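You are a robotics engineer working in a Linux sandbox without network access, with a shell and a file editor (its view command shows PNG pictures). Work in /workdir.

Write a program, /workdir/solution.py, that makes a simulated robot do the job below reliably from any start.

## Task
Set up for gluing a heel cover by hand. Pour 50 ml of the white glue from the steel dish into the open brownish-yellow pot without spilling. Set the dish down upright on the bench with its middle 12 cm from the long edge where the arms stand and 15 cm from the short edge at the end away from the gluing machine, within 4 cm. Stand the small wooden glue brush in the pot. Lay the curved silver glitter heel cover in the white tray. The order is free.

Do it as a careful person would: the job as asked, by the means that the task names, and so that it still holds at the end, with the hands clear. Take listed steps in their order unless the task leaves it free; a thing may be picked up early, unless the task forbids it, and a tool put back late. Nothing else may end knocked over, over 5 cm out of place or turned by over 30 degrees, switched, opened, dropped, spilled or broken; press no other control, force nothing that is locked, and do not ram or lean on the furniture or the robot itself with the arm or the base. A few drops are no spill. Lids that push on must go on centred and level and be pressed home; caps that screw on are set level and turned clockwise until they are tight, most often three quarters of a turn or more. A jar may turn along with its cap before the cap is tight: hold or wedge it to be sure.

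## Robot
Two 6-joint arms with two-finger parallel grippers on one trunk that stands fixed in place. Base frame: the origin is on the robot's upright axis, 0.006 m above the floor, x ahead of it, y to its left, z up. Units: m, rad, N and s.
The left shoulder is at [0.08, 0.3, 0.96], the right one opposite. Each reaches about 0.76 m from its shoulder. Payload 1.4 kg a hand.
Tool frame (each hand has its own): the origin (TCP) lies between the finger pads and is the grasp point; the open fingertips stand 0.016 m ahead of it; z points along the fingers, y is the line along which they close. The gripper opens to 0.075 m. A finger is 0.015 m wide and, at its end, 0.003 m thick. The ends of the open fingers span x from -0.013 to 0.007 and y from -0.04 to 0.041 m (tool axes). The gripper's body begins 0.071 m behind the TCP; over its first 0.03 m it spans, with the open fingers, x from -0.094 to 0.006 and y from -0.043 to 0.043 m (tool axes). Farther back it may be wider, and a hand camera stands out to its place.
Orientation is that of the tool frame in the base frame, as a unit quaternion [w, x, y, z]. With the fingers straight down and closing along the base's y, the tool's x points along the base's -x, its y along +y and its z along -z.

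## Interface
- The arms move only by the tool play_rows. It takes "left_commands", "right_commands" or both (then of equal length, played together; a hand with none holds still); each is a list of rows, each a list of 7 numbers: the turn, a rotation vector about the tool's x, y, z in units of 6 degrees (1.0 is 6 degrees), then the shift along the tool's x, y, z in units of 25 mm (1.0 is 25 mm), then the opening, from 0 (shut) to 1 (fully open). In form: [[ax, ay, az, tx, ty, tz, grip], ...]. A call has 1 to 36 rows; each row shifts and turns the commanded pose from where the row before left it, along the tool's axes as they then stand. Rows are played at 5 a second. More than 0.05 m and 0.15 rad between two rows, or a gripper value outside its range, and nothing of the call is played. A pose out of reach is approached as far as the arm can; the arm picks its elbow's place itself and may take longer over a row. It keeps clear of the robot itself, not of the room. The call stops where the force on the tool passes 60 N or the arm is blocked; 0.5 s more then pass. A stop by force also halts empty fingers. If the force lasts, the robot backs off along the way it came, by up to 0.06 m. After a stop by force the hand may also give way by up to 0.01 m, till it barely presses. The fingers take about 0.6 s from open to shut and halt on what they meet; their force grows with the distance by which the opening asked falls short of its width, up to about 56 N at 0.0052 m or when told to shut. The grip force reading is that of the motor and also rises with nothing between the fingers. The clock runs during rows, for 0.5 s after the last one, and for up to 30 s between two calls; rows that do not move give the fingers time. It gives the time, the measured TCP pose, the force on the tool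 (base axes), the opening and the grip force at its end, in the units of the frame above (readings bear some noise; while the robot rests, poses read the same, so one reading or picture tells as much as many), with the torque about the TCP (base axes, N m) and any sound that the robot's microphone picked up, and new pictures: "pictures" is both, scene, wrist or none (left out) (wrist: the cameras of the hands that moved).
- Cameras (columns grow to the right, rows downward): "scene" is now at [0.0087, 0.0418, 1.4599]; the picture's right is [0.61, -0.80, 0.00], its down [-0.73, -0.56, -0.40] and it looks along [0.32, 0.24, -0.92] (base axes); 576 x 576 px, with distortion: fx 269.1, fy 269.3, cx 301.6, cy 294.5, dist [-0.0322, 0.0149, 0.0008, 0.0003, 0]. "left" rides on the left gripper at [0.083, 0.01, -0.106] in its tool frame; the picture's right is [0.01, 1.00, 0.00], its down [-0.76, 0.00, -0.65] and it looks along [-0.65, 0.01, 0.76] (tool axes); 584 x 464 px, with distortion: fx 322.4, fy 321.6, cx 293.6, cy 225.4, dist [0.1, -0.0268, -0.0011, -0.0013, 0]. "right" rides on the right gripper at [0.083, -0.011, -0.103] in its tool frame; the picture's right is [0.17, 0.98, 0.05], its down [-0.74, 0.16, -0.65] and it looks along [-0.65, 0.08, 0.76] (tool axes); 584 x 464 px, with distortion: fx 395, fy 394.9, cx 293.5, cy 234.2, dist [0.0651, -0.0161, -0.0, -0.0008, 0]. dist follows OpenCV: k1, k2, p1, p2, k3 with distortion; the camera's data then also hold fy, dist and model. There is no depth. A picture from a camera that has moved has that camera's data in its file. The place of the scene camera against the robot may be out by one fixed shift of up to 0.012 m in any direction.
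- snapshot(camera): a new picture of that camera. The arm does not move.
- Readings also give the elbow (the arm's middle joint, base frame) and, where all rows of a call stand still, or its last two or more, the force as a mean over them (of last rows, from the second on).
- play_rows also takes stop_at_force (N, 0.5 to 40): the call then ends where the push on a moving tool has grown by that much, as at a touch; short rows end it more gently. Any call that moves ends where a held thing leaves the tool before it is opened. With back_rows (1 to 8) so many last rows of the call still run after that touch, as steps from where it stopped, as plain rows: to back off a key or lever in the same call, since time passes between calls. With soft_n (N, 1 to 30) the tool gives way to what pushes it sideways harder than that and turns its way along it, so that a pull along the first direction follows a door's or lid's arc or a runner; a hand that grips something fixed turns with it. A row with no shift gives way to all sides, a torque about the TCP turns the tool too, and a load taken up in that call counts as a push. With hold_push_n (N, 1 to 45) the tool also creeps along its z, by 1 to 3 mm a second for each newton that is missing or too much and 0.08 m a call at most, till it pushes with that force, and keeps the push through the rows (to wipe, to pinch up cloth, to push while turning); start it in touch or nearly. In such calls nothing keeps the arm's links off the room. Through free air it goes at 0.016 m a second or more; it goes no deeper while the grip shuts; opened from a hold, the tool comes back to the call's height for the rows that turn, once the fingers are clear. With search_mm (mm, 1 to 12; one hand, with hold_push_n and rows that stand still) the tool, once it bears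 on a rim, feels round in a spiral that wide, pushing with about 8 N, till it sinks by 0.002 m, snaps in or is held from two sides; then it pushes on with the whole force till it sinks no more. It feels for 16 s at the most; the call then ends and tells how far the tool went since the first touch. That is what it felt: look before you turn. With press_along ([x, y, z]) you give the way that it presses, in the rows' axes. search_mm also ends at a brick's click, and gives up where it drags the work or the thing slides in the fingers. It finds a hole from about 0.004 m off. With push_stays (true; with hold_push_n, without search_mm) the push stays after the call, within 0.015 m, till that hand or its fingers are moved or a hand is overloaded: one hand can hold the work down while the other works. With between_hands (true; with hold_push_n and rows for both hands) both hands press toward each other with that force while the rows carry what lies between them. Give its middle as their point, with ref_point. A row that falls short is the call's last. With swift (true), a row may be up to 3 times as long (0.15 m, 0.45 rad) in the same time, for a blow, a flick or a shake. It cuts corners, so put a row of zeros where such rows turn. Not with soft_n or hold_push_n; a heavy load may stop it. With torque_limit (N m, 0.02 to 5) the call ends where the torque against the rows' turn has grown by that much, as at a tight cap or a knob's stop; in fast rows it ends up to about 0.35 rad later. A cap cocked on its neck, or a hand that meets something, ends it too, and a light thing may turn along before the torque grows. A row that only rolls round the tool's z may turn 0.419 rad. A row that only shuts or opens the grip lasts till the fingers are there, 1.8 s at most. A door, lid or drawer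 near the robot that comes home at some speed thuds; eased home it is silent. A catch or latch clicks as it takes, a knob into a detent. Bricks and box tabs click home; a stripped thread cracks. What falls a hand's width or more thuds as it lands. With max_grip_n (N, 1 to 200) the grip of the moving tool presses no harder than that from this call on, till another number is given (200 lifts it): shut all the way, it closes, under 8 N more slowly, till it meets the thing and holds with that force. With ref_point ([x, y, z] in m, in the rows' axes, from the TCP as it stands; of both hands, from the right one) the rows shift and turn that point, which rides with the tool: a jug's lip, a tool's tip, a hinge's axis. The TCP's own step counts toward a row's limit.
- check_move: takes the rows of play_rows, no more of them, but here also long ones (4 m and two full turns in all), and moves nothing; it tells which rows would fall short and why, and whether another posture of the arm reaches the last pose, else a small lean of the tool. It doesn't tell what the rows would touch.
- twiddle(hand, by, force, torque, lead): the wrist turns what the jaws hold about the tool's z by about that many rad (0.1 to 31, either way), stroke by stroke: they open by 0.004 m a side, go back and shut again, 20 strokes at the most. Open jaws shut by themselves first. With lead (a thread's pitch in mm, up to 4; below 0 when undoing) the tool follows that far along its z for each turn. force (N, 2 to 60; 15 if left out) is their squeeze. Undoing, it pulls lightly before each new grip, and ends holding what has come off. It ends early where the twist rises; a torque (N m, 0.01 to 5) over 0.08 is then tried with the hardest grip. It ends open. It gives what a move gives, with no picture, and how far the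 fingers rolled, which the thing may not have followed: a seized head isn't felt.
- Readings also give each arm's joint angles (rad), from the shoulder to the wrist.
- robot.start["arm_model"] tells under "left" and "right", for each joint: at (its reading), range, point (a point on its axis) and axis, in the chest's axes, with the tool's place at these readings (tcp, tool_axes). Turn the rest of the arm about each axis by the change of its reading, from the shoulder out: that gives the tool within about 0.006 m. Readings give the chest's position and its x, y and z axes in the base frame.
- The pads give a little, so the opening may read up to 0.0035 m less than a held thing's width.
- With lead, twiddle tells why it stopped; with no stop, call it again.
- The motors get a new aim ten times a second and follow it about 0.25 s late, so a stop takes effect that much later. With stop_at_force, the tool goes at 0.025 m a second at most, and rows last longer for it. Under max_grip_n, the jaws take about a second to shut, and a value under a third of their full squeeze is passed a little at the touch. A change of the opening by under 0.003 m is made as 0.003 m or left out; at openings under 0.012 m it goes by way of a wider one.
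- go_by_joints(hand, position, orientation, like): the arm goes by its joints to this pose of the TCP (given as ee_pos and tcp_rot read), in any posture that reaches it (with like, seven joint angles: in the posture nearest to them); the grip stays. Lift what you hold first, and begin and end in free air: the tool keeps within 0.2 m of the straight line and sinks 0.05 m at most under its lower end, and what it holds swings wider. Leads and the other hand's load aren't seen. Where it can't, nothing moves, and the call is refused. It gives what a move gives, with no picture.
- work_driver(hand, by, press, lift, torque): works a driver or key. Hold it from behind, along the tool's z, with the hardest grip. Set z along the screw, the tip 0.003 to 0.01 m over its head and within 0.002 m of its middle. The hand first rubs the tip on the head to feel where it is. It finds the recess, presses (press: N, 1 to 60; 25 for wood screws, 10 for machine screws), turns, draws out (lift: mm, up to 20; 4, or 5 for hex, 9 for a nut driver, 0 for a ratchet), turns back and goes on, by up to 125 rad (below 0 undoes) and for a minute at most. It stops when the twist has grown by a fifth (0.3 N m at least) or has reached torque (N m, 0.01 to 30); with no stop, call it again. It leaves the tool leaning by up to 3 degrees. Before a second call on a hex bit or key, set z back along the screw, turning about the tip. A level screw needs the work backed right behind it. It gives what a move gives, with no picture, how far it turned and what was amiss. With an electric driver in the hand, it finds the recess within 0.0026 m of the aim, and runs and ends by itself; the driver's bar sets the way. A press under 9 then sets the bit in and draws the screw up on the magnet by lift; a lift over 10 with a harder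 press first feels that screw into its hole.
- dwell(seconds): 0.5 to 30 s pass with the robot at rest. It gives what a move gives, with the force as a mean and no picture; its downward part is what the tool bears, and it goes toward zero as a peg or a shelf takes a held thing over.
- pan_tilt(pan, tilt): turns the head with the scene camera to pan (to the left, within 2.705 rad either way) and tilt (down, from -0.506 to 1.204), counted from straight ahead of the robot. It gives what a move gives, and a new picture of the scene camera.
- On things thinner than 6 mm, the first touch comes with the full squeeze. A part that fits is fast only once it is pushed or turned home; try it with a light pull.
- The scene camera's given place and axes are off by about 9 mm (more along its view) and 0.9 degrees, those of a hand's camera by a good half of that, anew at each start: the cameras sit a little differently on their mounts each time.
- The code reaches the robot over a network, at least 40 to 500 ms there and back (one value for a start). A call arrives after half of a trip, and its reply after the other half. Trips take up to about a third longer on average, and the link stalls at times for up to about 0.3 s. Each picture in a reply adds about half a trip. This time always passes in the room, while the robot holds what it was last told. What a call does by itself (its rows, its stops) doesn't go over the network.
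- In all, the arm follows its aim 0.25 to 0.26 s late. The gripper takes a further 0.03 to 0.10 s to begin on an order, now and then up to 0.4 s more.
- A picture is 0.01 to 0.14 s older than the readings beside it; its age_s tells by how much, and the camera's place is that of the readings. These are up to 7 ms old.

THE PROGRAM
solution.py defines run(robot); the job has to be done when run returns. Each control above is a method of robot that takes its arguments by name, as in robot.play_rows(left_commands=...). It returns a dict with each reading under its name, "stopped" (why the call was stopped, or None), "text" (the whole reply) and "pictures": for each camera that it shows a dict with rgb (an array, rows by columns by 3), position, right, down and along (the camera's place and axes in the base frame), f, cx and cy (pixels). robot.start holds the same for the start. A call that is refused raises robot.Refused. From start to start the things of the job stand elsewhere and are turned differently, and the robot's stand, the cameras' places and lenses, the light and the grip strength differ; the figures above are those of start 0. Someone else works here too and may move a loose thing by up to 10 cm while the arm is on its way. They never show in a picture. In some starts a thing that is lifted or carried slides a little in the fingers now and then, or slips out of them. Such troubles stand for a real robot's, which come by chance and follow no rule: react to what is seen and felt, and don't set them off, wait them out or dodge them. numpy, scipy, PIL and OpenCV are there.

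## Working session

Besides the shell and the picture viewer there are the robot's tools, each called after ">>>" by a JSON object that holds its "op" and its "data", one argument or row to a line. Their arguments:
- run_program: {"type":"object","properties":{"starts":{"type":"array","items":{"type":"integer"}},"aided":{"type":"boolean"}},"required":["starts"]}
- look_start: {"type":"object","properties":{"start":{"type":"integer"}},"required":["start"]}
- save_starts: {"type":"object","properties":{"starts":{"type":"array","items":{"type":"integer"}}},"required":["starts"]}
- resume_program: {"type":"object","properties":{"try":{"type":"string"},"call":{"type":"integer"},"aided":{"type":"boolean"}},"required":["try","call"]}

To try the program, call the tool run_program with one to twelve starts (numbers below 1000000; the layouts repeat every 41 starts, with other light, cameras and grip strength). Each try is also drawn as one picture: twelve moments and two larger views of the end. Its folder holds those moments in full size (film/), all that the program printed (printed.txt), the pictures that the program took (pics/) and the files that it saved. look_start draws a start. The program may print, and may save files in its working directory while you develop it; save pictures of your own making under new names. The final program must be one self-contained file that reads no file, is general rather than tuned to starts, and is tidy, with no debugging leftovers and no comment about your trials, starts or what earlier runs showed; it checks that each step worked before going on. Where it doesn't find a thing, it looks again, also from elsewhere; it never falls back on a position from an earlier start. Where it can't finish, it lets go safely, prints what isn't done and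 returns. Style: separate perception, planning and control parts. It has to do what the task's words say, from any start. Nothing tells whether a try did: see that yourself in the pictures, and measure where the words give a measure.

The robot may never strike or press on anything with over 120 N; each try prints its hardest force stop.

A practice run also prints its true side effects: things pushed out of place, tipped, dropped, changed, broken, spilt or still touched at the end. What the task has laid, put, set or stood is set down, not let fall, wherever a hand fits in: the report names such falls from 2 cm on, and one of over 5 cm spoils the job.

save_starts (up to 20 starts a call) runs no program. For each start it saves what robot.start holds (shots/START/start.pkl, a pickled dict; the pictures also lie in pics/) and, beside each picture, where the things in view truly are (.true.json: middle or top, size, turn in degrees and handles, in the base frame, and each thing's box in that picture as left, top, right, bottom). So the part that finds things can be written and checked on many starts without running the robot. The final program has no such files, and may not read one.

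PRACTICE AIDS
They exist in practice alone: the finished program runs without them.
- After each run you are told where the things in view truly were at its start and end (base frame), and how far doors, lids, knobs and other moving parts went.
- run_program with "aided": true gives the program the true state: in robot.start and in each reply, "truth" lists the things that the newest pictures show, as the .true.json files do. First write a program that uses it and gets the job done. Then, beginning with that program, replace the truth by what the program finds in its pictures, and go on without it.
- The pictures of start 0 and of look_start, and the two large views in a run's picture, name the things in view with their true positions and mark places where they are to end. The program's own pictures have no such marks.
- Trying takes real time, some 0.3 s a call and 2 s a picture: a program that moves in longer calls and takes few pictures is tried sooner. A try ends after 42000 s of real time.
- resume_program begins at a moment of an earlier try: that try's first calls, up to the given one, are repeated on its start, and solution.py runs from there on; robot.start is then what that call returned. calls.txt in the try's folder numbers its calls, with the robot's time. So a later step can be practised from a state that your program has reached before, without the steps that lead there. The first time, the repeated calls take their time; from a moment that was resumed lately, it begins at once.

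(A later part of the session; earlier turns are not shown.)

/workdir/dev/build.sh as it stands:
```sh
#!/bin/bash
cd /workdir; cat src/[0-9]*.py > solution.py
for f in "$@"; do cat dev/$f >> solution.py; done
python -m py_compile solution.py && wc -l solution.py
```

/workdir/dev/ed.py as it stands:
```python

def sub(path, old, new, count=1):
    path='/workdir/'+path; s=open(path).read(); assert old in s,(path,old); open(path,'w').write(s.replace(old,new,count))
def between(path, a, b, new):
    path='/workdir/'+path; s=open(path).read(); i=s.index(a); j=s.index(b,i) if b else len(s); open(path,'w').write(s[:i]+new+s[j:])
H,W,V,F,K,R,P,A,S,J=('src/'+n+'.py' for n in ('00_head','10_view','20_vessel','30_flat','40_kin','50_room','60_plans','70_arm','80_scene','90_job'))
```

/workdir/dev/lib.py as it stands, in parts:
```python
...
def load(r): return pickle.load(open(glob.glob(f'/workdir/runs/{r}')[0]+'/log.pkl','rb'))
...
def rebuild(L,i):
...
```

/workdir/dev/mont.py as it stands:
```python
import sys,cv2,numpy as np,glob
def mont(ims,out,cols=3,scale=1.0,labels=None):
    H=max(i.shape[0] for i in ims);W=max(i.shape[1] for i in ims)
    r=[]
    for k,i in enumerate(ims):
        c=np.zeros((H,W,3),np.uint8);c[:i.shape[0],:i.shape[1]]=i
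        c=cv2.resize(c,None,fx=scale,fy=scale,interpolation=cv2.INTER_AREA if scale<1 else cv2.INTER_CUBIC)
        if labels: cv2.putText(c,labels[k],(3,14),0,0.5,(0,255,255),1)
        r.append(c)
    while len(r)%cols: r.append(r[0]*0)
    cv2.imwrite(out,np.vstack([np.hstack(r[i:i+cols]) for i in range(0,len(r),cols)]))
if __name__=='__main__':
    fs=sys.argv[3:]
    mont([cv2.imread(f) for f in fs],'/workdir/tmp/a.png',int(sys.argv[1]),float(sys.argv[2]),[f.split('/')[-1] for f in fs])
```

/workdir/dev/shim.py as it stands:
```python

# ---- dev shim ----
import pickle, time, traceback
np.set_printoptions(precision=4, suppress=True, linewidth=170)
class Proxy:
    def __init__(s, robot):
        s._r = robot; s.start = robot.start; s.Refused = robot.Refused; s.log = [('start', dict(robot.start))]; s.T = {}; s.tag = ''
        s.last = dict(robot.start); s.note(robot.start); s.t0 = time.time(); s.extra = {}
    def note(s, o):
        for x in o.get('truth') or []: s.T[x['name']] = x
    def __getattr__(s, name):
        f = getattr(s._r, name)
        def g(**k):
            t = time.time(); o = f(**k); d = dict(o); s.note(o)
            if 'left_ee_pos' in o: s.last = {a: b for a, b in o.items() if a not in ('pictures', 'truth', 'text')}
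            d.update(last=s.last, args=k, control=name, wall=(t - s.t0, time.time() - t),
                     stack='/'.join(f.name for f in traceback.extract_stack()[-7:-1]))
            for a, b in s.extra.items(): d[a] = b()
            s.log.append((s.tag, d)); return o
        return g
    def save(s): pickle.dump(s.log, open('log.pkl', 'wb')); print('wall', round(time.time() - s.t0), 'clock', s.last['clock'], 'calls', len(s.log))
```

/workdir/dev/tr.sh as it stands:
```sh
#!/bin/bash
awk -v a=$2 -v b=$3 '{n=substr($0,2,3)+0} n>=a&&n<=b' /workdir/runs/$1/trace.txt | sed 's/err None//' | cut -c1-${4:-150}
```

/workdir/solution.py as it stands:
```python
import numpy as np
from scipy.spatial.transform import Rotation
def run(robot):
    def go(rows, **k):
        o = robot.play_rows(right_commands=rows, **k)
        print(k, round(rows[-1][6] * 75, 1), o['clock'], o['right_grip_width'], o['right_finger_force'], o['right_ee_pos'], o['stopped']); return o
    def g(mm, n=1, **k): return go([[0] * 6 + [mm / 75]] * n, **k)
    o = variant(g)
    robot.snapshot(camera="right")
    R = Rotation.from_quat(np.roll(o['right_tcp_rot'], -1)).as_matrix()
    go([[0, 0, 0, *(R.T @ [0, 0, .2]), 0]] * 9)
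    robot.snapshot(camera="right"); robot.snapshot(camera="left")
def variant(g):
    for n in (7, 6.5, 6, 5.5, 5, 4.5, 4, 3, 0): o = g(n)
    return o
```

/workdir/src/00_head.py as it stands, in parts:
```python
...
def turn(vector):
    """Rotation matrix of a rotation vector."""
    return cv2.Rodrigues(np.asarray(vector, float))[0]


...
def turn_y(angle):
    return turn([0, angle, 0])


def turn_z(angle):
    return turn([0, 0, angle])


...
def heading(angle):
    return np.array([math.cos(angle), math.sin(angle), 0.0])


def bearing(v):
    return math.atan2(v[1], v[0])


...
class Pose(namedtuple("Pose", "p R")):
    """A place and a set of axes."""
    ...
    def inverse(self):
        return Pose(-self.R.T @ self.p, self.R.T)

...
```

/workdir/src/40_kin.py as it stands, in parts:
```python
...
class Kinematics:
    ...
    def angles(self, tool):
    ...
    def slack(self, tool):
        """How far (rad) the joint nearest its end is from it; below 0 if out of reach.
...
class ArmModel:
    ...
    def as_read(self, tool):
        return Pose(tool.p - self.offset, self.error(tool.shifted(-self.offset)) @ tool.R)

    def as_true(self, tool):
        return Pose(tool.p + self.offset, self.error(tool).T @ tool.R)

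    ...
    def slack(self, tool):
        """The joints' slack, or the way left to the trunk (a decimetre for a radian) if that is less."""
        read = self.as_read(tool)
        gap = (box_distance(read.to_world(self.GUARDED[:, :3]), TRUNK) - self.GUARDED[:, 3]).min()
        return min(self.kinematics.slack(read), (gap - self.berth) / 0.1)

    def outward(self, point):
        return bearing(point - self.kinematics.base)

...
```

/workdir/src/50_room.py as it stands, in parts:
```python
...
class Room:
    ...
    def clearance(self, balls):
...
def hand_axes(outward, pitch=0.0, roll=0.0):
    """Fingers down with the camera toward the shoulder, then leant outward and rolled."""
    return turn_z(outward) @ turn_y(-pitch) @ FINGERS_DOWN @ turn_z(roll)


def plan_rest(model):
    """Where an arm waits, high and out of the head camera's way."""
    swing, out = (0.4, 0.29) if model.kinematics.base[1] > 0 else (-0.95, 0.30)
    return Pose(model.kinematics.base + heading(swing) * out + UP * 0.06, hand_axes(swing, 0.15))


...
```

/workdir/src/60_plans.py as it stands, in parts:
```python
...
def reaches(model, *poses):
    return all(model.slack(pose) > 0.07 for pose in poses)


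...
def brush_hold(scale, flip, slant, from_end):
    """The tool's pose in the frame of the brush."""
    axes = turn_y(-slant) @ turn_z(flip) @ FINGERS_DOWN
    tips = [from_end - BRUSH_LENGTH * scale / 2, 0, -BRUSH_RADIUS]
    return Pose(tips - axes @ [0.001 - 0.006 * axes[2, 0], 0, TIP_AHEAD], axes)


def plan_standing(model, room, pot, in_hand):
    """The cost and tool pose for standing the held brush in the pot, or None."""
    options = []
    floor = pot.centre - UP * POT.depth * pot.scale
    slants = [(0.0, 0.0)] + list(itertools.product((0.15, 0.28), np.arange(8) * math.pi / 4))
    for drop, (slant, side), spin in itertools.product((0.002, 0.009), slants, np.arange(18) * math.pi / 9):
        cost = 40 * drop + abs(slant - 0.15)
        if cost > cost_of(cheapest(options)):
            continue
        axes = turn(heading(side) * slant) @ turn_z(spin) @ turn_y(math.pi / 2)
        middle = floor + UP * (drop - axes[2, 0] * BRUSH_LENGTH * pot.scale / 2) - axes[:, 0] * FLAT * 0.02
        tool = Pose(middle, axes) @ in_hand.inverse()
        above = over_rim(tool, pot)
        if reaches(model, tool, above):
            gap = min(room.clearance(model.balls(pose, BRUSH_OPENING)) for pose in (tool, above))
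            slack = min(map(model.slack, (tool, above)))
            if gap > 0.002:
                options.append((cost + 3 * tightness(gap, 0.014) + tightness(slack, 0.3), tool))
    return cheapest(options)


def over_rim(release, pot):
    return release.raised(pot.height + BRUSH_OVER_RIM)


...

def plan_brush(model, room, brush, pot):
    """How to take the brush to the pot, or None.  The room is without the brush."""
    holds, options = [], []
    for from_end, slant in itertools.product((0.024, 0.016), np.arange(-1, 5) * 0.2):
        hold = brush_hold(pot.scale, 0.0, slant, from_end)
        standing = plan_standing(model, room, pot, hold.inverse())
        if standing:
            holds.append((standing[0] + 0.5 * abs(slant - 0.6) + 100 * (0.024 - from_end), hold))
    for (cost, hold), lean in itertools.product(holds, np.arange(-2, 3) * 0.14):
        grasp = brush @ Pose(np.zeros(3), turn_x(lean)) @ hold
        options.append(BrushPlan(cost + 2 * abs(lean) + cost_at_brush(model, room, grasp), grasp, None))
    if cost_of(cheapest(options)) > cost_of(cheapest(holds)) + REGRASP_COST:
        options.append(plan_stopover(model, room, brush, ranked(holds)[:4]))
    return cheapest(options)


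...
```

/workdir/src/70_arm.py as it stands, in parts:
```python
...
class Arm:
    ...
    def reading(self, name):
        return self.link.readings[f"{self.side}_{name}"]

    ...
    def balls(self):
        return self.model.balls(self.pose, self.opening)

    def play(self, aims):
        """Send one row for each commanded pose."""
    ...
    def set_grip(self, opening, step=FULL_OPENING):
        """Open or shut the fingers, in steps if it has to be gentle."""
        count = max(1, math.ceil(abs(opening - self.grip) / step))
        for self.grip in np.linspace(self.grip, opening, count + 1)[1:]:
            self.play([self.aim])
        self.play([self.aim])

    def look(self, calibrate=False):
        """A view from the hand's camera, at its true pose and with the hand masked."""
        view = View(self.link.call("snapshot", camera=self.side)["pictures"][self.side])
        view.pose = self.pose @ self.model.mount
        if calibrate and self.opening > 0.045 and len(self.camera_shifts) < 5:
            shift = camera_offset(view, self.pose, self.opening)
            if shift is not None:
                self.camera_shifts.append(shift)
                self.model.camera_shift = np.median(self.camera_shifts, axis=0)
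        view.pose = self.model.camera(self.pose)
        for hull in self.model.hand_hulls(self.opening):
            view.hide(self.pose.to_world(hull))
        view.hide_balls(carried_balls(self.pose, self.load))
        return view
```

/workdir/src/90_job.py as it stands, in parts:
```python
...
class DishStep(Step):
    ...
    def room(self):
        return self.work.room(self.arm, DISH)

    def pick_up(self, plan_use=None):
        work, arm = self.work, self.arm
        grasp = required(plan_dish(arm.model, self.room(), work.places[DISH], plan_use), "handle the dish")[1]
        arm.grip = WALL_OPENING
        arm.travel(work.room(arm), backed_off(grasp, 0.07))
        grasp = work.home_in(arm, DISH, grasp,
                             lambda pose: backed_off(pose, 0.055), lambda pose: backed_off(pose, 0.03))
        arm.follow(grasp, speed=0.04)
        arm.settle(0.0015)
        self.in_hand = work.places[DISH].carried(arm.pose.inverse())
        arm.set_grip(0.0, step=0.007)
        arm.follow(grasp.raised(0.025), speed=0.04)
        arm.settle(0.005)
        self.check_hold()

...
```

```bash
cd /workdir && grep -n '=====' runs/027_start857/trace.txt | head -12; awk '/standing the brush/{f=1} f' runs/027_start857/trace.txt | sed 's/err None//' | cut -c1-150 | head -70; cat dev/t_plan.py
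```

```text
1:[  0    0.0] ===== finding the bench, the dish and the pot
10:[  7   24.6] ===== laying the heel cover in the tray
31:[ 75  141.6] ===== pouring 50 ml of glue into the pot
56:[148  286.8] ===== setting the dish down by the bench's corner
58:[150  289.6] ===== standing the brush in the pot
65:[160  308.9] ===== standing the brush in the pot
79:[200  370.1] ===== standing the brush in the pot
92:[238  430.0] ===== standing the brush in the pot
104:[271  484.0] ===== standing the brush in the pot
117:[310  545.2] ===== standing the brush in the pot
[150  289.6] ===== standing the brush in the pot
[152  293.4] note pot [ 0.647 -0.05   0.803] d 0.23 sup 0.80  [0.4 1.1]
[154  296.6] note brush [ 0.557 -0.191  0.767] d 0.24 yaw -62  0.99/0.81 0.99/0.81  
[154  296.6] plan_brush (2.11, 23, False) 0.6s
[159  306.1] not seen brush
[159  306.1] !! home_in Moved the brush is not where it was
[159  306.1] RECOVER Moved('the brush is not where it was')
[160  308.9] ===== standing the brush in the pot
[162  314.7] note pot [ 0.646 -0.05   0.804] d 0.23 sup 0.79  [0.5 1. ]
[164  318.0] note brush [ 0.605 -0.214  0.767] d 0.27 yaw -63  0.99/0.75 0.99/0.12  
[166  320.4] note brush [ 0.606 -0.213  0.767] d 0.26 yaw -63  1.00/0.80 1.00/0.80  
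[166  320.4] plan_brush (2.37, 24, False) 0.6s
[172  331.5] note brush [ 0.605 -0.207  0.767] d 0.19 yaw -62  0.98/0.80 0.98/0.80  
[177  337.2] note brush [ 0.604 -0.204  0.767] d 0.19 yaw -62  0.98/0.80 0.98/0.80  
[184  347.5] touch_down True right lag [1.9 0.1 7.2] z 17.5 Fz 0.7 M -0.02 g 26.0 0.0
[184  347.5] landed [ 0.   0.  -9.8] [[-3.2, 5.3, -2.2], [-3.2, 5.3, -2.2], [-3.2, 5.5, -2.2], [-3.2, 5.5, -2.2], [-3.2, 5.5, -2.2]]
[187  350.8] set_grip None right lag [2.4 0.3 5.8] z 14.7 Fz 1.5 M -0.02 g 5.7 53.1
[188  352.8] !! bring_over_pot Trouble no way to stand the brush up
[188  352.8] RECOVER Trouble('no way to stand the brush up')
[196  363.5] touch_down True right lag [0.4 0.3 4.5] z 14.6 Fz 1.0 M -0.05 g 5.7 52.5
[199  367.9] set_grip None right lag [ 0.5 -1.2  5. ] z 15.1 Fz 0.5 M 0.01 g 25.7 0.2
[200  370.1] ===== standing the brush in the pot
[202  376.0] note pot [ 0.647 -0.05   0.803] d 0.23 sup 0.78  [0.4 1.1]
[204  378.9] note brush [ 0.61  -0.21   0.767] d 0.25 yaw -65  0.96/0.76 0.96/0.76  
[204  378.9] plan_brush (2.38, 24, False) 0.6s
[208  388.1] note brush [ 0.608 -0.204  0.767] d 0.18 yaw -64  0.96/0.80 0.96/0.80  
[212  392.6] note brush [ 0.608 -0.201  0.767] d 0.19 yaw -64  0.97/0.80 0.97/0.80  
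[222  406.9] touch_down True right lag [0.4 0.7 4.7] z 14.0 Fz -0.7 M -0.01 g 26.2 0.1
[222  406.9] landed [ 0.   0.  -7.7] [[-3.2, 5.3, -2.2], [-3.2, 5.3, -2.2], [-3.2, 5.5, -2.2], [-3.2, 5.5, -2.2], [-3.2, 5.5, -2.2]]
[225  410.3] set_grip None right lag [1.5 0.8 5.6] z 17.0 Fz 1.2 M 0.0 g 5.7 53.6
[226  412.3] !! bring_over_pot Trouble no way to stand the brush up
[226  412.3] RECOVER Trouble('no way to stand the brush up')
[234  422.9] touch_down True right lag [ 1.9 -0.8  4.7] z 16.1 Fz 0.0 M -0.06 g 5.7 52.9
[237  427.8] set_grip None right lag [ 1.9 -0.9  5.2] z 16.6 Fz -0.2 M 0.01 g 25.7 0.1
[238  430.0] ===== standing the brush in the pot
[240  436.1] note pot [ 0.646 -0.049  0.805] d 0.23 sup 0.79  [0.3 1.1]
[242  439.2] note brush [ 0.618 -0.21   0.767] d 0.25 yaw -66  0.97/0.78 0.97/0.78  
[242  439.2] plan_brush (2.66, 28, False) 0.6s
[246  448.8] note brush [ 0.618 -0.206  0.767] d 0.19 yaw -65  0.96/0.77 0.96/0.77  
[255  461.7] touch_down True right lag [ 0.  -0.9  4.5] z 16.4 Fz 0.6 M -0.02 g 26.2 0.0
[255  461.7] landed [ 0.   0.  -8.3] [[-3.2, 5.3, -2.2], [-3.2, 5.3, -2.2], [-3.2, 5.5, -2.2], [-3.2, 5.5, -2.2], [-3.2, 5.5, -2.2]]
[258  465.1] set_grip None right lag [ 0.8 -0.5  5.6] z 16.8 Fz 1.6 M -0.04 g 5.5 53.2
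[259  467.1] !! bring_over_pot Trouble no way to stand the brush up
[259  467.1] RECOVER Trouble('no way to stand the brush up')
[267  477.9] touch_down True right lag [ 2.8 -0.2  4.3] z 16.2 Fz 1.0 M -0.07 g 5.5 53.0
[270  481.8] set_grip None right lag [ 2.7 -0.2  5.1] z 17.0 Fz -0.7 M -0.05 g 25.5 0.0
[271  484.0] ===== standing the brush in the pot
[273  490.0] note pot [ 0.646 -0.049  0.804] d 0.23 sup 0.80  [0.3 1. ]
[275  492.9] note brush [ 0.624 -0.211  0.767] d 0.25 yaw -68  0.98/0.79 0.98/0.79  
[275  492.9] plan_brush (2.66, 28, False) 0.6s
[281  504.6] note brush [ 0.623 -0.204  0.767] d 0.19 yaw -68  0.97/0.80 0.97/0.80  
[284  507.9] note brush [ 0.623 -0.2    0.767] d 0.19 yaw -68  0.97/0.79 0.97/0.79  
[291  518.4] touch_down True right lag [-1.1 -0.1  4.6] z 16.2 Fz 0.7 M -0.02 g 26.4 0.0
[291  518.4] landed [ 0.   0.  -8.8] [[-3.2, 5.3, -2.2], [-3.2, 5.3, -2.2], [-3.2, 5.5, -2.2], [-3.2, 5.5, -2.2], [-3.2, 5.5, -2.2]]
[294  521.7] set_grip None right lag [-0.8  0.7  5.1] z 16.2 Fz 0.3 M 0.01 g 5.5 52.9
[295  523.7] !! bring_over_pot Trouble no way to stand the brush up
[295  523.7] RECOVER Trouble('no way to stand the brush up')
[306  538.5] touch_down True right lag [0.3 0.7 4.6] z 15.5 Fz 0.2 M -0.03 g 5.5 53.1
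[309  543.1] set_grip None right lag [0.5 0.2 5. ] z 15.9 Fz 0.4 M -0.01 g 26.4 0.1
[310  545.2] ===== standing the brush in the pot
[312  551.3] note pot [ 0.646 -0.049  0.803] d 0.23 sup 0.78  [0.2 1.1]
[314  554.2] note brush [ 0.632 -0.207  0.767] d 0.26 yaw -69  0.97/0.78 0.97/0.78  
[314  554.2] plan_brush (2.9, 28, False) 0.6s
[318  563.3] note brush [ 0.632 -0.2    0.767] d 0.18 yaw -68  0.96/0.78 0.96/0.78  
[320  565.5] note brush [ 0.632 -0.198  0.767] d 0.18 yaw -68  0.96/0.77 0.96/0.77  
[327  575.8] touch_down True right lag [ 2.2 -1.   7.2] z 18.4 Fz 1.1 M -0.04 g 26.4 0.0
[327  575.8] landed [  0.    0.  -11.5] [[-3.2, 5.3, -2.2], [-3.2, 5.3, -2.2], [-3.2, 5.5, -2.2], [-3.2, 5.5, -2.2], [-3.2, 5.5, -2.2]]
[330  579.2] set_grip None right lag [2.1 0.2 7.1] z 15.6 Fz 1.5 M 0.02 g 0.0 36.9
[332  581.4] set_grip None right lag [2.1 0.3 7.1] z 15.6 Fz 0.9 M 0.02 g 26.0 0.0
[332  581.4] !! do Trouble the fingers missed the brush
from lib import *
from t_park import Fake
from multiprocessing import Pool
what=sys.argv[1]; seed=int(sys.argv[2]) if len(sys.argv)>2 else None
import os; exec(os.environ.get('SET',''))
deg=lambda a:int(round(np.degrees(a)))
def one(s):
    r=Fake(pickle.load(open(f'../shots/{s}/start.pkl','rb'))); link=Link(r); h=Arm(link,'right').model; l=Arm(link,'left').model
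    b,P=true_places(s); t0=time.process_time(); k=None
    if seed:
        rng=np.random.default_rng(seed*100+s)
        k={'cover':[COVER,TRAY],'brush':[BRUSH,POT],'dish':[DISH,POT]}[what][rng.integers(2)]
        rad={DISH:.055,POT:.04,BRUSH:.05,TRAY:.08,COVER:.05}
        for _ in range(200):
            d=heading(rng.uniform(0,7))*rng.uniform(.05,.1); q=P[k].p+d; y=b.frame.to_local(q)[1]
            if .05<y<.21 and all(apart(q,P[n].p)>rad[k]+rad[n]+.005 for n in P if n!=k): P[k]=P[k].shifted(d); break
    rest={m:m.balls(plan_rest(m),.075) for m in (h,l)}
    lean=lambda p:deg(angle_between(p.R[:,2],-UP))
    if what=='cover':
        out=[]
        for m,o in ((l,h),(h,l)):
            room=Room(b,P,rest[o]); p=plan_cover(m,room,P[COVER],P[TRAY])
            if p: c,t=plan_laying(m,room,P[TRAY],p.flip,p.pitch); lk=plan_look(m,room,P[TRAY].p,.09,.34)
            out.append(p and f'{p.cost:.2f} pitch {deg(p.pitch)} {deg(math.asin(-t.R[2,0]))} lean {deg(math.asin(t.R[2,1]))} gap {mm(room.clearance(m.balls(t,laying_opening(t))))} z {mm(t.to_world(FOLD_POINT)[2]-b.z):.0f}')
        if not any(out): out='NONE',P[TRAY].p,P[COVER].p
    else:
        w=plan_watch(l,Room(b,P,rest[h]),P[POT]); lb=l.balls(w,.075); eye=l.camera(w).p
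        if what=='brush':
            P[DISH]=P[DISH].but(centre=b.goal+UP*P[DISH].height); br=P.pop(BRUSH)
            room=Room(b,P,rest[l]); p=plan_brush(h,room,br,P[POT]); out=p and f'{p.cost:.2f} {lean(p.grasp)} {"STOP" if p.stopover else ""}' or 'NONE'
            if p and p.stopover: br=p.stopover@p.grasp.inverse()@br; p=plan_brush(h,room,br,P[POT])
            if p:
                ih=p.grasp.inverse()@br; rel=plan_standing(h,room,P[POT],ih)[1]; ab=rel.raised(.085*b.scale+.025); up=lifted(h,room,p.grasp,BRUSH_LIFT)
                try:
                    ld=brush_load(ih,b.scale); gl=plan_glance(h,room,ab,ld); out+=f' hold {mm(-ih.to_local([0,0,.016])[0]-.0575*b.scale)} glance {gl.gap(ab)[0]:.2f}'
                    rt=plan_route(h,room,up,gl,.006,ld); out+=f' gap {min(free_gap(h,room,q,.006,ld) for q in rt):.3f}'; plan_route(h,room,gl,ab,.006,ld)
                except Trouble as e: out+=f' TROUBLE {e}'
        else:
            d=P.pop(DISH); room=Room(b,P,lb); use=lambda ih:plan_pour(h,room,ih,P[POT],radians(58),eye); p=plan_dish(h,room,d,use); p=p and namedtuple('D','cost grasp pour')(*p,use(d.carried(p[1].inverse())))
            out=f"eye {np.linalg.norm(eye-P[POT].p):.2f} {90-deg(angle_between(eye-P[POT].p,UP))} {deg(bearing(eye-P[POT].p))} goal {apart(b.goal,h.kinematics.base):.2f} "
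            if p:
                ih=d.carried(p.grasp.inverse()); c,dn=plan_set_down(h,room,ih,p.grasp,b.goal) or (0,p.grasp)
                out+=f"cost {p.cost:.2f} lean {lean(p.grasp)} side {deg(bearing(p.grasp.p-d.p))} pour {p.pour.cost:.2f} {deg(p.pour.bearing)} aside {deg(angle_between(p.pour.lip,ih.p-WALL_POINT))} face {deg(angle_between(ih.carried(pour_pose(ih,p.pour,P[POT],.8)).axis,eye-P[POT].p))} off {apart(ih.carried(dn).p,b.goal):.2f} slack {h.slack(p.grasp):.2f} {h.slack(dn):.2f}"
            else: out+='NONE'
    return f'{s} {k and k.name or ""} {out} {time.process_time()-t0:.1f}s'
with Pool(2) as p: print('\n'.join(p.map(one,range(40))))
```

```bash
cd /workdir/dev; cat > t_y.py <<'EOF'
from lib import *
L=load('027_start857'); w=rebuild(L,177); a=w.hand; m=a.model; k=m.kinematics; pot=w.places[POT]; room=w.room(a,BRUSH)
print(np.degrees(m.droop), m.offset, pot.centre, w.bench.z, k.base, k.lengths, k.wrist); print(k.low,k.high)
m.offset=np.array([0,0,-.0098])
floor = pot.centre - UP * POT.depth * pot.scale
slants = [(0.0, 0.0)] + list(itertools.product((0.15, 0.28), np.arange(8) * math.pi / 4))
for flip in (0,math.pi):
  for hs in (-.2,0,.2,.4,.6,.8):
    ih=brush_hold(pot.scale,flip,hs,.024).inverse(); rows=[]
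    for (slant,side),spin in itertools.product(slants,np.arange(18)*math.pi/9):
        axes = turn(heading(side) * slant) @ turn_z(spin) @ turn_y(math.pi / 2)
        middle = floor + UP * (.002 - axes[2, 0] * BRUSH_LENGTH * pot.scale / 2) - axes[:, 0] * FLAT * 0.02
        tool = Pose(middle, axes) @ ih.inverse(); ab=over_rim(tool,pot)
        gap=min(room.clearance(m.balls(p, BRUSH_OPENING)) for p in (tool, ab))
        rows.append((min(m.slack(tool),m.slack(ab),gap*20+.03),m.slack(tool),m.slack(ab),gap,slant,np.degrees(bearing(tool.R[:,2])-m.outward(pot.p)),tool.R[2,0],k.angles(m.as_read(ab))))
    rows.sort(key=lambda r:-r[0]); print('flip',round(flip),'hold slant',hs,'n ok',sum(r[0]>.07 for r in rows))
    for r in rows[:2]: print('   ',np.round(r[1:-1],3),r[-1])
EOF
OMP_NUM_THREADS=1 python t_y.py
```

```text
[0.5271 1.0286 0.    ] [ 0.      0.     -0.0083] [ 0.6462 -0.0497  0.8476] 0.7620806295503298 [ 0.0599 -0.3     0.96  ] [0.020000249998437525, np.float64(0.26399123091496807), np.float64(0.25217267893251244), np.float64(0.073996051664634)] [-0.044  -0.     -0.1663]
[-2.583  -1.5357  0.2    -1.2956 -1.5359 -2.0596] [3.0195 2.0597 2.8138 1.7762 1.5359 2.0594]
flip 0 hold slant -0.2 n ok 0
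    [-0.548 -0.548 -0.033  0.28  33.168  0.928] [ 0.2253  1.2161  1.175  -1.1662 -0.7216 -2.608 ]
    [ -0.667  -0.667  -0.018   0.28  -63.2     0.997] [ 0.6601  1.2427  0.5878  0.1563  1.3421 -2.7269]
flip 0 hold slant 0 n ok 0
    [ -0.173  -0.173  -0.009   0.28  -61.999   0.961] [ 0.6704  1.2321  0.4545  0.613   1.281  -2.2328]
    [-0.383 -0.383 -0.011  0.28  56.488  0.961] [ 0.1522  1.1206  0.6213  0.5439 -1.1473  2.4429]
flip 0 hold slant 0.2 n ok 0
    [-0.154 -0.154 -0.006  0.28  53.04   0.91 ] [ 0.1498  1.041   0.7007  0.6043 -1.0559  2.2132]
    [ -0.168  -0.168  -0.007   0.28  -60.128   0.947] [ 0.6875  1.1545  0.628   0.4559  1.2754 -2.2279]
flip 0 hold slant 0.4 n ok 0
    [  0.076   0.076   0.      0.28  -56.73    0.895] [ 0.6825  1.1474  0.4469  0.9078  1.0983 -1.9835]
    [-0.018 -0.018 -0.001  0.28  49.822  0.823] [ 0.1668  1.0503  0.5103  0.9584 -0.8761  2.0776]
flip 0 hold slant 0.6 n ok 0
    [  0.162   0.016   0.007   0.28  -52.799   0.807] [ 0.6648  1.167   0.2533  1.1926  0.9015 -1.8977]
    [  0.064   0.013   0.006   0.28  -57.903   0.913] [ 0.7025  1.2385  0.2447  1.1082  1.1082 -1.9956]
flip 0 hold slant 0.8 n ok 0
    [ 0.034  0.034  0.012  0.28  42.258  0.704] [ 0.1805  0.963   0.5453  1.0642 -0.6745  2.0257]
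    [-0.033 -0.033  0.012  0.28  50.039  0.832] [ 0.1283  1.0309  0.5304  1.0137 -0.8905  2.0921]
flip 3 hold slant -0.2 n ok 0
    [  0.664   0.972  -0.006   0.28  -23.115  -0.997] [ 0.5277  0.7268  1.2837 -0.3239  0.5248  0.0571]
    [ 0.614  0.924 -0.006  0.28  16.969 -0.997] [ 0.3122  0.7007  1.3407 -0.3711 -0.387  -0.0465]
flip 3 hold slant 0 n ok 26
    [  0.917   0.702   0.019   0.28  -23.115  -0.961] [0.512  0.7286 1.0746 0.1088 0.4873 0.1639]
    [ 1.003  0.793  0.018  0.28  16.683 -0.961] [ 0.3246  0.6967  1.142   0.0449 -0.3578 -0.1221]
flip 3 hold slant 0.2 n ok 58
    [  0.881   0.621   0.023   0.15  -23.115  -0.939] [0.5121 0.7215 1.012  0.2562 0.4747 0.1999]
    [ 0.968  0.71   0.023  0.15  16.669 -0.939] [ 0.3222  0.688   1.0814  0.1892 -0.3521 -0.1377]
flip 3 hold slant 0.4 n ok 67
    [  0.876   0.586   0.026   0.    -23.115  -0.921] [0.5151 0.7097 0.9838 0.3517 0.4669 0.2262]
    [ 1.045  0.754  0.026  0.    -3.115 -0.921] [0.4175 0.6411 1.1135 0.2356 0.0594 0.0351]
flip 3 hold slant 0.6 n ok 45
    [ 0.944  0.632  0.026  0.15  17.302 -0.9  ] [ 0.3094  0.6714  1.021   0.3762 -0.3589 -0.157 ]
    [  0.868   0.555   0.027   0.15  -23.115  -0.9  ] [0.518  0.7024 0.9576 0.4401 0.4576 0.2519]
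flip 3 hold slant 0.8 n ok 19
    [ 0.93   0.586  0.026  0.28  -7.05  -0.856] [ 0.4556  0.662   0.9837  0.4845  0.1459 -0.0123]
    [ 0.939  0.593  0.026  0.28   1.796 -0.849] [ 0.369   0.6572  0.9897  0.4834 -0.0612  0.1106]
```

```bash
cd /workdir/dev; cat > e1.py <<'EOF'
from ed import *
sub(A,'''    def look(self, calibrate=False):''','''    def shut_gently(self):
        """Close on a thin wall by millimetres, so that it comes square to the pads without a jerk."""
        self.set_grip(0.009, step=0.005)
        while self.grip > 0.0015 and self.reading("finger_force") < 8:
            self.grip -= 0.001
            self.play([self.aim])
        self.set_grip(0.0)

    def look(self, calibrate=False):''')
sub(J,"arm.set_grip(0.0, step=0.007)","arm.shut_gently()")
sub(R,"    return Pose(model.kinematics.base + heading(swing) * out + UP * 0.06, hand_axes(swing, 0.15))",
"    return model.as_true(Pose(model.kinematics.base + heading(swing) * out + UP * 0.06, hand_axes(swing, 0.15)))")
sub(P,'''def plan_standing(model, room, pot, in_hand):
    """The cost and tool pose for standing the held brush in the pot, or None."""''','''def plan_standing(model, room, pot, in_hand, least_slack=0.06):
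    """The cost and tool pose for standing the held brush in the pot, or None."""''')
sub(P,"np.arange(18) * math.pi / 9):","np.arange(40) * math.pi / 20):")
sub(P,'''        if reaches(model, tool, above):
            gap = min(room.clearance(model.balls(pose, BRUSH_OPENING)) for pose in (tool, above))
''','''        if all(model.slack(pose) > least_slack for pose in (tool, above)):
            gap = min(room.clearance(model.balls(pose, BRUSH_OPENING)) for pose in (tool, above))
''')
sub(P,'''    for from_end, slant in itertools.product((0.024, 0.016), np.arange(-1, 5) * 0.2):
        hold = brush_hold(pot.scale, 0.0, slant, from_end)
        standing = plan_standing(model, room, pot, hold.inverse())
''','''    for from_end, slant in itertools.product((0.024, 0.016), np.arange(-1, 5) * 0.2):
        hold = brush_hold(pot.scale, flip, slant, from_end)
        standing = plan_standing(model, room, pot, hold.inverse(), least_slack=0.14)
''')
sub(P,'''def plan_brush(model, room, brush, pot):
    """How to take the brush to the pot, or None.  The room is without the brush."""
    holds, options = [], []''','''def plan_brush(model, room, brush, pot):
    """How to take the brush to the pot, or None.  The room is without the brush.

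    If it can be, the hand's camera ends up above the fingers, where it sees the pot.
    """
    return plan_brush_with(model, room, brush, pot, 0.0) or plan_brush_with(model, room, brush, pot, math.pi)


def plan_brush_with(model, room, brush, pot, flip):
    holds, options = [], []''')
EOF
python e1.py; sed -i 's/out=p and f.{p.cost:.2f} {lean(p.grasp)} {"STOP" if p.stopover else ""}. or/out=p and f"{p.cost:.2f} {lean(p.grasp)} {bool(p.stopover)*chr(83)}" or/; s/out+=f. hold {mm/out+=(" FLIP" if rel.R[2,0]<0 else "")+f'"'"' hold {mm/' t_plan.py; export OMP_NUM_THREADS=1; python t_plan.py brush | paste - - | cut -c1-150; for s in 1 2 3; do python t_plan.py brush $s | grep -E 'NONE|FLIP|TROUBLE'; done
```

```text
0  0.23 34  hold -27.6 glance 0.08 gap 0.033 1.1s	1  1.22 0 S hold -27.7 glance 0.08 gap 0.040 3.2s
2  1.21 0 S hold -27.7 glance 0.08 gap 0.039 2.8s	3  0.65 34  hold -27.6 glance 0.08 gap 0.040 1.1s
4  0.55 35  hold -27.6 glance 0.08 gap 0.037 1.3s	5  0.68 35  hold -27.6 glance 0.08 gap 0.032 1.0s
6  0.23 34  hold -27.6 glance 0.08 gap 0.041 1.3s	7  0.20 46  hold -27.7 glance 0.08 gap 0.021 1.1s
8  0.84 38  hold -27.6 glance 0.08 gap 0.035 1.3s	9  0.22 46  hold -27.7 glance 0.08 gap 0.040 1.2s
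10  1.25 11 S hold -27.7 glance 0.08 gap 0.037 3.0s	11  1.25 0 S hold -27.7 glance 0.08 gap 0.044 2.8s
12  0.18 46  hold -27.7 glance 0.08 gap 0.040 1.3s	13  0.71 23  hold -27.1 glance 0.08 gap 0.047 1.4s
14  1.38 11 S hold -27.7 glance 0.08 gap 0.027 3.1s	15  1.25 0 S hold -27.7 glance 0.08 gap 0.030 3.1s
16  0.23 34  hold -27.6 glance 0.08 gap 0.042 1.3s	17  1.25 0 S hold -27.7 glance 0.08 gap 0.035 2.9s
18  0.74 23  hold -27.1 glance 0.08 gap 0.030 1.4s	19  0.18 46  hold -27.7 glance 0.08 gap 0.040 1.2s
20  0.19 34  hold -27.6 glance 0.08 gap 0.041 1.2s	21  1.19 0 S hold -27.7 glance 0.08 gap 0.030 3.2s
22  1.27 0 S hold -27.6 glance 0.08 gap 0.022 3.8s	23  1.48 0 S hold -27.7 glance 0.08 gap 0.026 2.8s
24  1.24 0 S hold -27.7 glance 0.08 gap 0.033 3.2s	25  1.32 11 S hold -27.7 glance 0.08 gap 0.031 2.7s
26  1.27 11 S hold -27.7 glance 0.08 gap 0.045 2.7s	27  1.25 0 S hold -27.7 glance 0.08 gap 0.039 2.9s
28  1.29 28  hold -27.1 glance 0.08 gap 0.018 2.5s	29  0.27 34  hold -27.6 glance 0.08 gap 0.040 1.5s
30  1.54 34 S hold -27.6 glance 0.08 gap 0.042 2.9s	31  1.24 0 S hold -27.7 glance 0.08 gap 0.023 3.0s
32  1.21 0 S hold -27.7 glance 0.08 gap 0.042 3.4s	33  1.20 0 S hold -27.7 glance 0.08 gap 0.033 3.1s
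34  0.18 46  hold -27.7 glance 0.08 gap 0.033 1.3s	35  1.21 0 S hold -27.7 glance 0.08 gap 0.036 3.2s
36  1.19 0 S hold -27.7 glance 0.08 gap 0.028 3.3s	37  0.08 34  FLIP hold -26.0 glance 0.08 gap 0.050 2.5s
38  0.57 34  hold -27.6 glance 0.08 gap 0.041 1.3s	39  0.58 35  hold -27.6 glance 0.08 gap 0.032 1.5s
37 brush 0.08 34  FLIP hold -26.0 glance 0.08 gap 0.031 2.5s
5 pot 0.08 34  FLIP hold -26.0 glance 0.08 gap 0.034 2.6s
23 pot 0.79 8  FLIP hold -23.0 glance 0.08 gap 0.050 2.9s
37 brush 0.08 34  FLIP hold -26.0 glance 0.08 gap 0.034 2.7s
```

```bash
cd /workdir && dev/build.sh shim.py trace.py
```

```text
2430 solution.py
```

>>> {"op": "run_program", "data": {
  "starts": [101,857,137,160]
}}

```text
start 101: the program ran to its end; ended at 355 s after 210 calls; force stops 0; side effects: none; picture: runs/033_start101/film.png
truly, at the start (base frame, m): steel glue dish middle [0.661, -0.311, 0.754], turned 121.0 degrees; yellow glue pot middle [0.55, -0.134, 0.776], turned 46.0 degrees; bench back strip top [0.348, 0.014, 0.734], turned 130.0 degrees; glue brush middle [0.522, -0.272, 0.739], turned 68.0 degrees; long glitter heel cover middle [0.442, -0.112, 0.735], its own corners [[0.476, -0.093, 0.735], [0.455, -0.041, 0.735], [0.389, -0.161, 0.735], [0.444, -0.151, 0.735]], 100% lying open; white work tray middle [0.336, 0.035, 0.749], turned 162.0 degrees; wooden mallet middle [0.357, 0.499, 0.787], turned -169.0 degrees; batch card middle [0.41, 0.219, 0.743], turned 139.0 degrees; glued block of batch cards middle [0.41, 0.212, 0.739], turned 132.0 degrees; yellow pull ring middle [0.43, 0.377, 0.737], turned 138.0 degrees; tangle of rubber bands middle [0.31, 0.5, 0.753], turned 145.0 degrees; tally sheet middle [0.503, 0.313, 0.748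], its own corners [[0.611, 0.314, 0.747], [0.538, 0.416, 0.747], [0.395, 0.312, 0.747], [0.468, 0.211, 0.747]], 100% lying open; glue pot lid middle [0.435, 0.445, 0.739], turned 130.0 degrees; tally book middle [0.516, 0.322, 0.741], turned 126.0 degrees; rubber stamp middle [0.468, 0.124, 0.774], turned 125.0 degrees; tangle of rubber bands middle [0.344, 0.548, 0.753], turned 145.0 degrees
truly, at the end (base frame, m): steel glue dish middle [0.698, -0.397, 0.754], turned 141.0 degrees; yellow glue pot middle [0.55, -0.134, 0.776], turned 46.0 degrees; bench back strip top [0.348, 0.014, 0.734], turned 130.0 degrees; glue brush middle [0.569, -0.136, 0.791], turned 133.0 degrees; long glitter heel cover middle [0.331, 0.046, 0.742], its own corners [[0.308, 0.072, 0.739], [0.268, 0.034, 0.739], [0.382, 0.008, 0.739], [0.363, 0.06, 0.739]], 100% lying open; white work tray middle [0.336, 0.035, 0.749], turned 162.0 degrees; wooden mallet middle [0.357, 0.499, 0.787], turned -169.0 degrees; tangle of rubber bands middle [0.31, 0.5, 0.753], turned 145.0 degrees; glue pot lid middle [0.435, 0.445, 0.739], turned 130.0 degrees; tangle of rubber bands middle [0.344, 0.548, 0.753], turned 145.0 degrees; yellow pull ring middle [0.43, 0.377, 0.737], turned 138.0 degrees; tangle of rubber bands middle [0.243, 0.548, 0.753], turned 145.0 degrees; rubber band tin middle [0.259, 0.572, 0.753], turned 145.0 degrees; tangle of rubber bands middle [0.276, 0.596, 0.753], turned 145.0 degrees; tally sheet middle [0.503, 0.313, 0.748], its own corners [[0.611, 0.314, 0.747], [0.538, 0.416, 0.747], [0.395, 0.312, 0.747], [0.468, 0.211, 0.747]], 100% lying open; bundle of maroon heel covers middle [0.457, 0.546, 0.737], turned 135.0 degrees
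[  7   22.2] scale 0.9944 true {} head [ 19.4   8.  -28.6] cam [] goal [ 0.6893 -0.396   0.7164]
Done: laying the heel cover in the tray.
[142  238.2] poured 50.0
[165  284.9] poured stock 49.3
Done: pouring 50 ml of glue into the pot.
Done: setting the dish down by the bench's corner.
Done: standing the brush in the pot.
wall 1079 clock 354.5 calls 211

start 857: the program ran to its end; ended at 392 s after 212 calls; force stops 0; side effects: none; picture: runs/033_start857/film.png
truly, at the start (base frame, m): steel glue dish middle [0.754, -0.176, 0.788], turned -53.0 degrees; yellow glue pot middle [0.646, -0.047, 0.811], turned 65.0 degrees; bench back strip top [0.342, 0.103, 0.768], turned 142.0 degrees; glue brush middle [0.556, -0.186, 0.772], turned -60.0 degrees; long glitter heel cover middle [0.465, -0.005, 0.768], its own corners [[0.495, 0.022, 0.768], [0.463, 0.07, 0.768], [0.42, -0.067, 0.768], [0.475, -0.045, 0.768]], 100% lying open; white work tray middle [0.271, 0.127, 0.783], turned 52.0 degrees; batch card middle [0.36, 0.326, 0.776], turned 151.0 degrees; glued block of batch cards middle [0.362, 0.32, 0.773], turned 144.0 degrees; rubber stamp middle [0.482, 0.21, 0.809], turned 141.0 degrees; tally sheet middle [0.435, 0.443, 0.781], its own corners [[0.546, 0.467, 0.781], [0.449, 0.555, 0.781], [0.325, 0.419, 0.781], [0.422, 0.331, 0.781]], 100% lying open; tally book middle [0.447, 0.455, 0.775], turned 138.0 degrees; large shoe heel middle [0.562, 0.281, 0.78], turned 84.0 degrees; yellow pull ring middle [0.347, 0.492, 0.77], turned 150.0 degrees; small shoe heel middle [0.567, 0.155, 0.777], turned -18.0 degrees; medium shoe heel middle [0.659, 0.223, 0.779], turned -103.0 degrees; large shoe heel middle [0.629, 0.454, 0.794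], turned 118.0 degrees
truly, at the end (base frame, m): steel glue dish middle [0.771, -0.258, 0.788], turned -38.0 degrees; yellow glue pot middle [0.646, -0.047, 0.811], turned 65.0 degrees; bench back strip top [0.342, 0.103, 0.768], turned 142.0 degrees; glue brush middle [0.651, -0.043, 0.831], turned 36.0 degrees; long glitter heel cover middle [0.275, 0.139, 0.776], its own corners [[0.245, 0.125, 0.772], [0.281, 0.078, 0.772], [0.322, 0.18, 0.773], [0.264, 0.172, 0.772]], 99% lying open; white work tray middle [0.273, 0.128, 0.783], turned 52.0 degrees; batch card middle [0.36, 0.326, 0.776], turned 151.0 degrees; yellow pull ring middle [0.347, 0.492, 0.77], turned 150.0 degrees; tally sheet middle [0.435, 0.443, 0.781], its own corners [[0.546, 0.467, 0.781], [0.449, 0.555, 0.781], [0.325, 0.419, 0.781], [0.422, 0.331, 0.781]], 100% lying open; glued block of batch cards middle [0.362, 0.32, 0.773], turned 144.0 degrees; tally book middle [0.447, 0.455, 0.775], turned 138.0 degrees; glue pot lid middle [0.338, 0.563, 0.772], turned 142.0 degrees; wooden mallet middle [0.246, 0.602, 0.822], turned -157.0 degrees; tangle of rubber bands middle [0.198, 0.593, 0.788], turned 157.0 degrees; rubber stamp middle [0.482, 0.21, 0.809], turned 141.0 degrees; bundle of maroon heel covers middle [0.338, 0.671, 0.771], turned 147.0 degrees
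[  7   24.8] scale 1.0294 true {} head [15.9 10.9  2. ] cam [[-3.1, 5.3, -2.1]] goal [ 0.7899 -0.2616  0.7617]
Done: laying the heel cover in the tray.
[140  259.5] poured 50.0
[161  303.5] poured stock 48.9
Done: pouring 50 ml of glue into the pot.
Done: setting the dish down by the bench's corner.
Done: standing the brush in the pot.
wall 1108 clock 391.6 calls 213

start 137: the program ran to its end; ended at 450 s after 246 calls; force stops 0; side effects: none; picture: runs/033_start137/film.png
truly, at the start (base frame, m): steel glue dish middle [0.65, -0.163, 0.771], turned -126.0 degrees; yellow glue pot middle [0.534, -0.054, 0.793], turned 53.0 degrees; bench back strip top [0.264, 0.099, 0.751], turned 142.0 degrees; glue brush middle [0.551, -0.23, 0.756], turned 178.0 degrees; long glitter heel cover middle [0.385, -0.008, 0.752], its own corners [[0.414, 0.019, 0.751], [0.383, 0.066, 0.751], [0.341, -0.067, 0.752], [0.394, -0.046, 0.751]], 100% lying open; white work tray middle [0.237, 0.119, 0.766], turned 66.0 degrees; rubber stamp middle [0.385, 0.248, 0.791], turned 161.0 degrees; large shoe heel middle [0.481, 0.294, 0.763], turned 80.0 degrees; batch card middle [0.283, 0.316, 0.76], turned 151.0 degrees; glued block of batch cards middle [0.284, 0.31, 0.756], turned 144.0 degrees; tally sheet middle [0.357, 0.43, 0.764], its own corners [[0.464, 0.454, 0.764], [0.37, 0.54, 0.764], [0.249, 0.407, 0.764], [0.343, 0.321, 0.764]], 100% lying open; tally book middle [0.368, 0.442, 0.758], turned 138.0 degrees; small shoe heel middle [0.471, 0.149, 0.76], turned -13.0 degrees; large shoe heel middle [0.546, 0.44, 0.777], turned 118.0 degrees; medium shoe heel middle [0.579, 0.21, 0.762], turned -90.0 degrees; medium shoe heel middle [0.617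, 0.35, 0.762], turned -65.0 degrees
truly, at the end (base frame, m): steel glue dish middle [0.701, -0.259, 0.771], turned -126.0 degrees; yellow glue pot middle [0.534, -0.046, 0.793], turned 53.0 degrees; bench back strip top [0.264, 0.099, 0.751], turned 142.0 degrees; glue brush middle [0.533, -0.063, 0.809], turned 83.0 degrees; long glitter heel cover middle [0.239, 0.122, 0.759], its own corners [[0.268, 0.138, 0.755], [0.243, 0.189, 0.755], [0.194, 0.073, 0.756], [0.248, 0.09, 0.756]], 100% lying open; white work tray middle [0.237, 0.119, 0.766], turned 66.0 degrees; tally sheet middle [0.357, 0.43, 0.764], its own corners [[0.464, 0.454, 0.764], [0.37, 0.54, 0.764], [0.249, 0.407, 0.764], [0.343, 0.321, 0.764]], 100% lying open; tally book middle [0.368, 0.442, 0.758], turned 138.0 degrees; batch card middle [0.283, 0.316, 0.76], turned 151.0 degrees; yellow pull ring middle [0.27, 0.478, 0.753], turned 150.0 degrees; glued block of batch cards middle [0.284, 0.31, 0.756], turned 144.0 degrees; rubber stamp middle [0.385, 0.248, 0.791], turned 161.0 degrees; glue pot lid middle [0.261, 0.547, 0.755], turned 142.0 degrees; large shoe heel middle [0.481, 0.294, 0.763], turned 80.0 degrees; medium shoe heel middle [0.507, 0.501, 0.762], turned 62.0 degrees; large shoe heel middle [0.546, 0.44, 0.777], turned 118.0 degrees
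[  7   23.8] scale 1.021 true {} head [  8.9  11.9 -13.7] cam [[-8.4, -6.5, 2.7]] goal [ 0.7024 -0.2535  0.7372]
Done: laying the heel cover in the tray.
[138  254.9] poured 50.0
[160  299.8] poured stock 50.1
Done: pouring 50 ml of glue into the pot.
Done: setting the dish down by the bench's corner.
Done: standing the brush in the pot.
wall 1119 clock 450.0 calls 247

start 160: the program ran to its end; ended at 326 s after 216 calls; force stops 0; side effects: none; picture: runs/033_start160/film.png
truly, at the start (base frame, m): steel glue dish middle [0.754, -0.176, 0.788], turned -53.0 degrees; yellow glue pot middle [0.646, -0.047, 0.811], turned 65.0 degrees; bench back strip top [0.342, 0.103, 0.768], turned 142.0 degrees; glue brush middle [0.556, -0.186, 0.772], turned -60.0 degrees; long glitter heel cover middle [0.465, -0.005, 0.768], its own corners [[0.495, 0.022, 0.768], [0.463, 0.07, 0.768], [0.42, -0.067, 0.768], [0.475, -0.045, 0.768]], 100% lying open; white work tray middle [0.271, 0.127, 0.783], turned 52.0 degrees; batch card middle [0.36, 0.326, 0.776], turned 151.0 degrees; glued block of batch cards middle [0.362, 0.32, 0.773], turned 144.0 degrees; rubber stamp middle [0.482, 0.21, 0.809], turned 141.0 degrees; tally sheet middle [0.435, 0.443, 0.781], its own corners [[0.546, 0.467, 0.781], [0.449, 0.555, 0.781], [0.325, 0.419, 0.781], [0.422, 0.331, 0.781]], 100% lying open; tally book middle [0.447, 0.455, 0.775], turned 138.0 degrees; large shoe heel middle [0.562, 0.281, 0.78], turned 84.0 degrees; yellow pull ring middle [0.347, 0.492, 0.77], turned 150.0 degrees; small shoe heel middle [0.567, 0.155, 0.777], turned -18.0 degrees; medium shoe heel middle [0.659, 0.223, 0.779], turned -103.0 degrees; large shoe heel middle [0.629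, 0.454, 0.794], turned 118.0 degrees
truly, at the end (base frame, m): steel glue dish middle [0.758, -0.261, 0.788], turned -60.0 degrees; yellow glue pot middle [0.562, -0.021, 0.811], turned 64.0 degrees; bench back strip top [0.342, 0.103, 0.768], turned 142.0 degrees; glue brush middle [0.57, -0.015, 0.831], turned -4.0 degrees; long glitter heel cover middle [0.273, 0.134, 0.776], its own corners [[0.244, 0.124, 0.772], [0.266, 0.07, 0.772], [0.324, 0.173, 0.772], [0.266, 0.166, 0.773]], 99% lying open; white work tray middle [0.271, 0.127, 0.783], turned 52.0 degrees; batch card middle [0.36, 0.326, 0.776], turned 151.0 degrees; yellow pull ring middle [0.347, 0.492, 0.77], turned 150.0 degrees; tally sheet middle [0.435, 0.443, 0.781], its own corners [[0.546, 0.467, 0.781], [0.449, 0.555, 0.781], [0.325, 0.419, 0.781], [0.422, 0.331, 0.781]], 100% lying open; glued block of batch cards middle [0.362, 0.32, 0.773], turned 144.0 degrees; tally book middle [0.447, 0.455, 0.775], turned 138.0 degrees; glue pot lid middle [0.338, 0.563, 0.772], turned 142.0 degrees; wooden mallet middle [0.246, 0.602, 0.822], turned -157.0 degrees; tangle of rubber bands middle [0.198, 0.593, 0.788], turned 157.0 degrees; rubber stamp middle [0.482, 0.21, 0.809], turned 141.0 degrees; bundle of maroon heel covers middle [0.338, 0.671, 0.771], turned 147.0 degrees
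[  9   25.2] scale 1.0243 true {} head [30.9 -5.   4.5] cam [[-1.2, -6.7, 4.6]] goal [ 0.7831 -0.2616  0.7632]
Done: laying the heel cover in the tray.
[141  210.1] poured 50.0
[160  248.4] poured stock 49.9
Done: pouring 50 ml of glue into the pot.
Done: setting the dish down by the bench's corner.
Done: standing the brush in the pot.
wall 984 clock 326.3 calls 217
```

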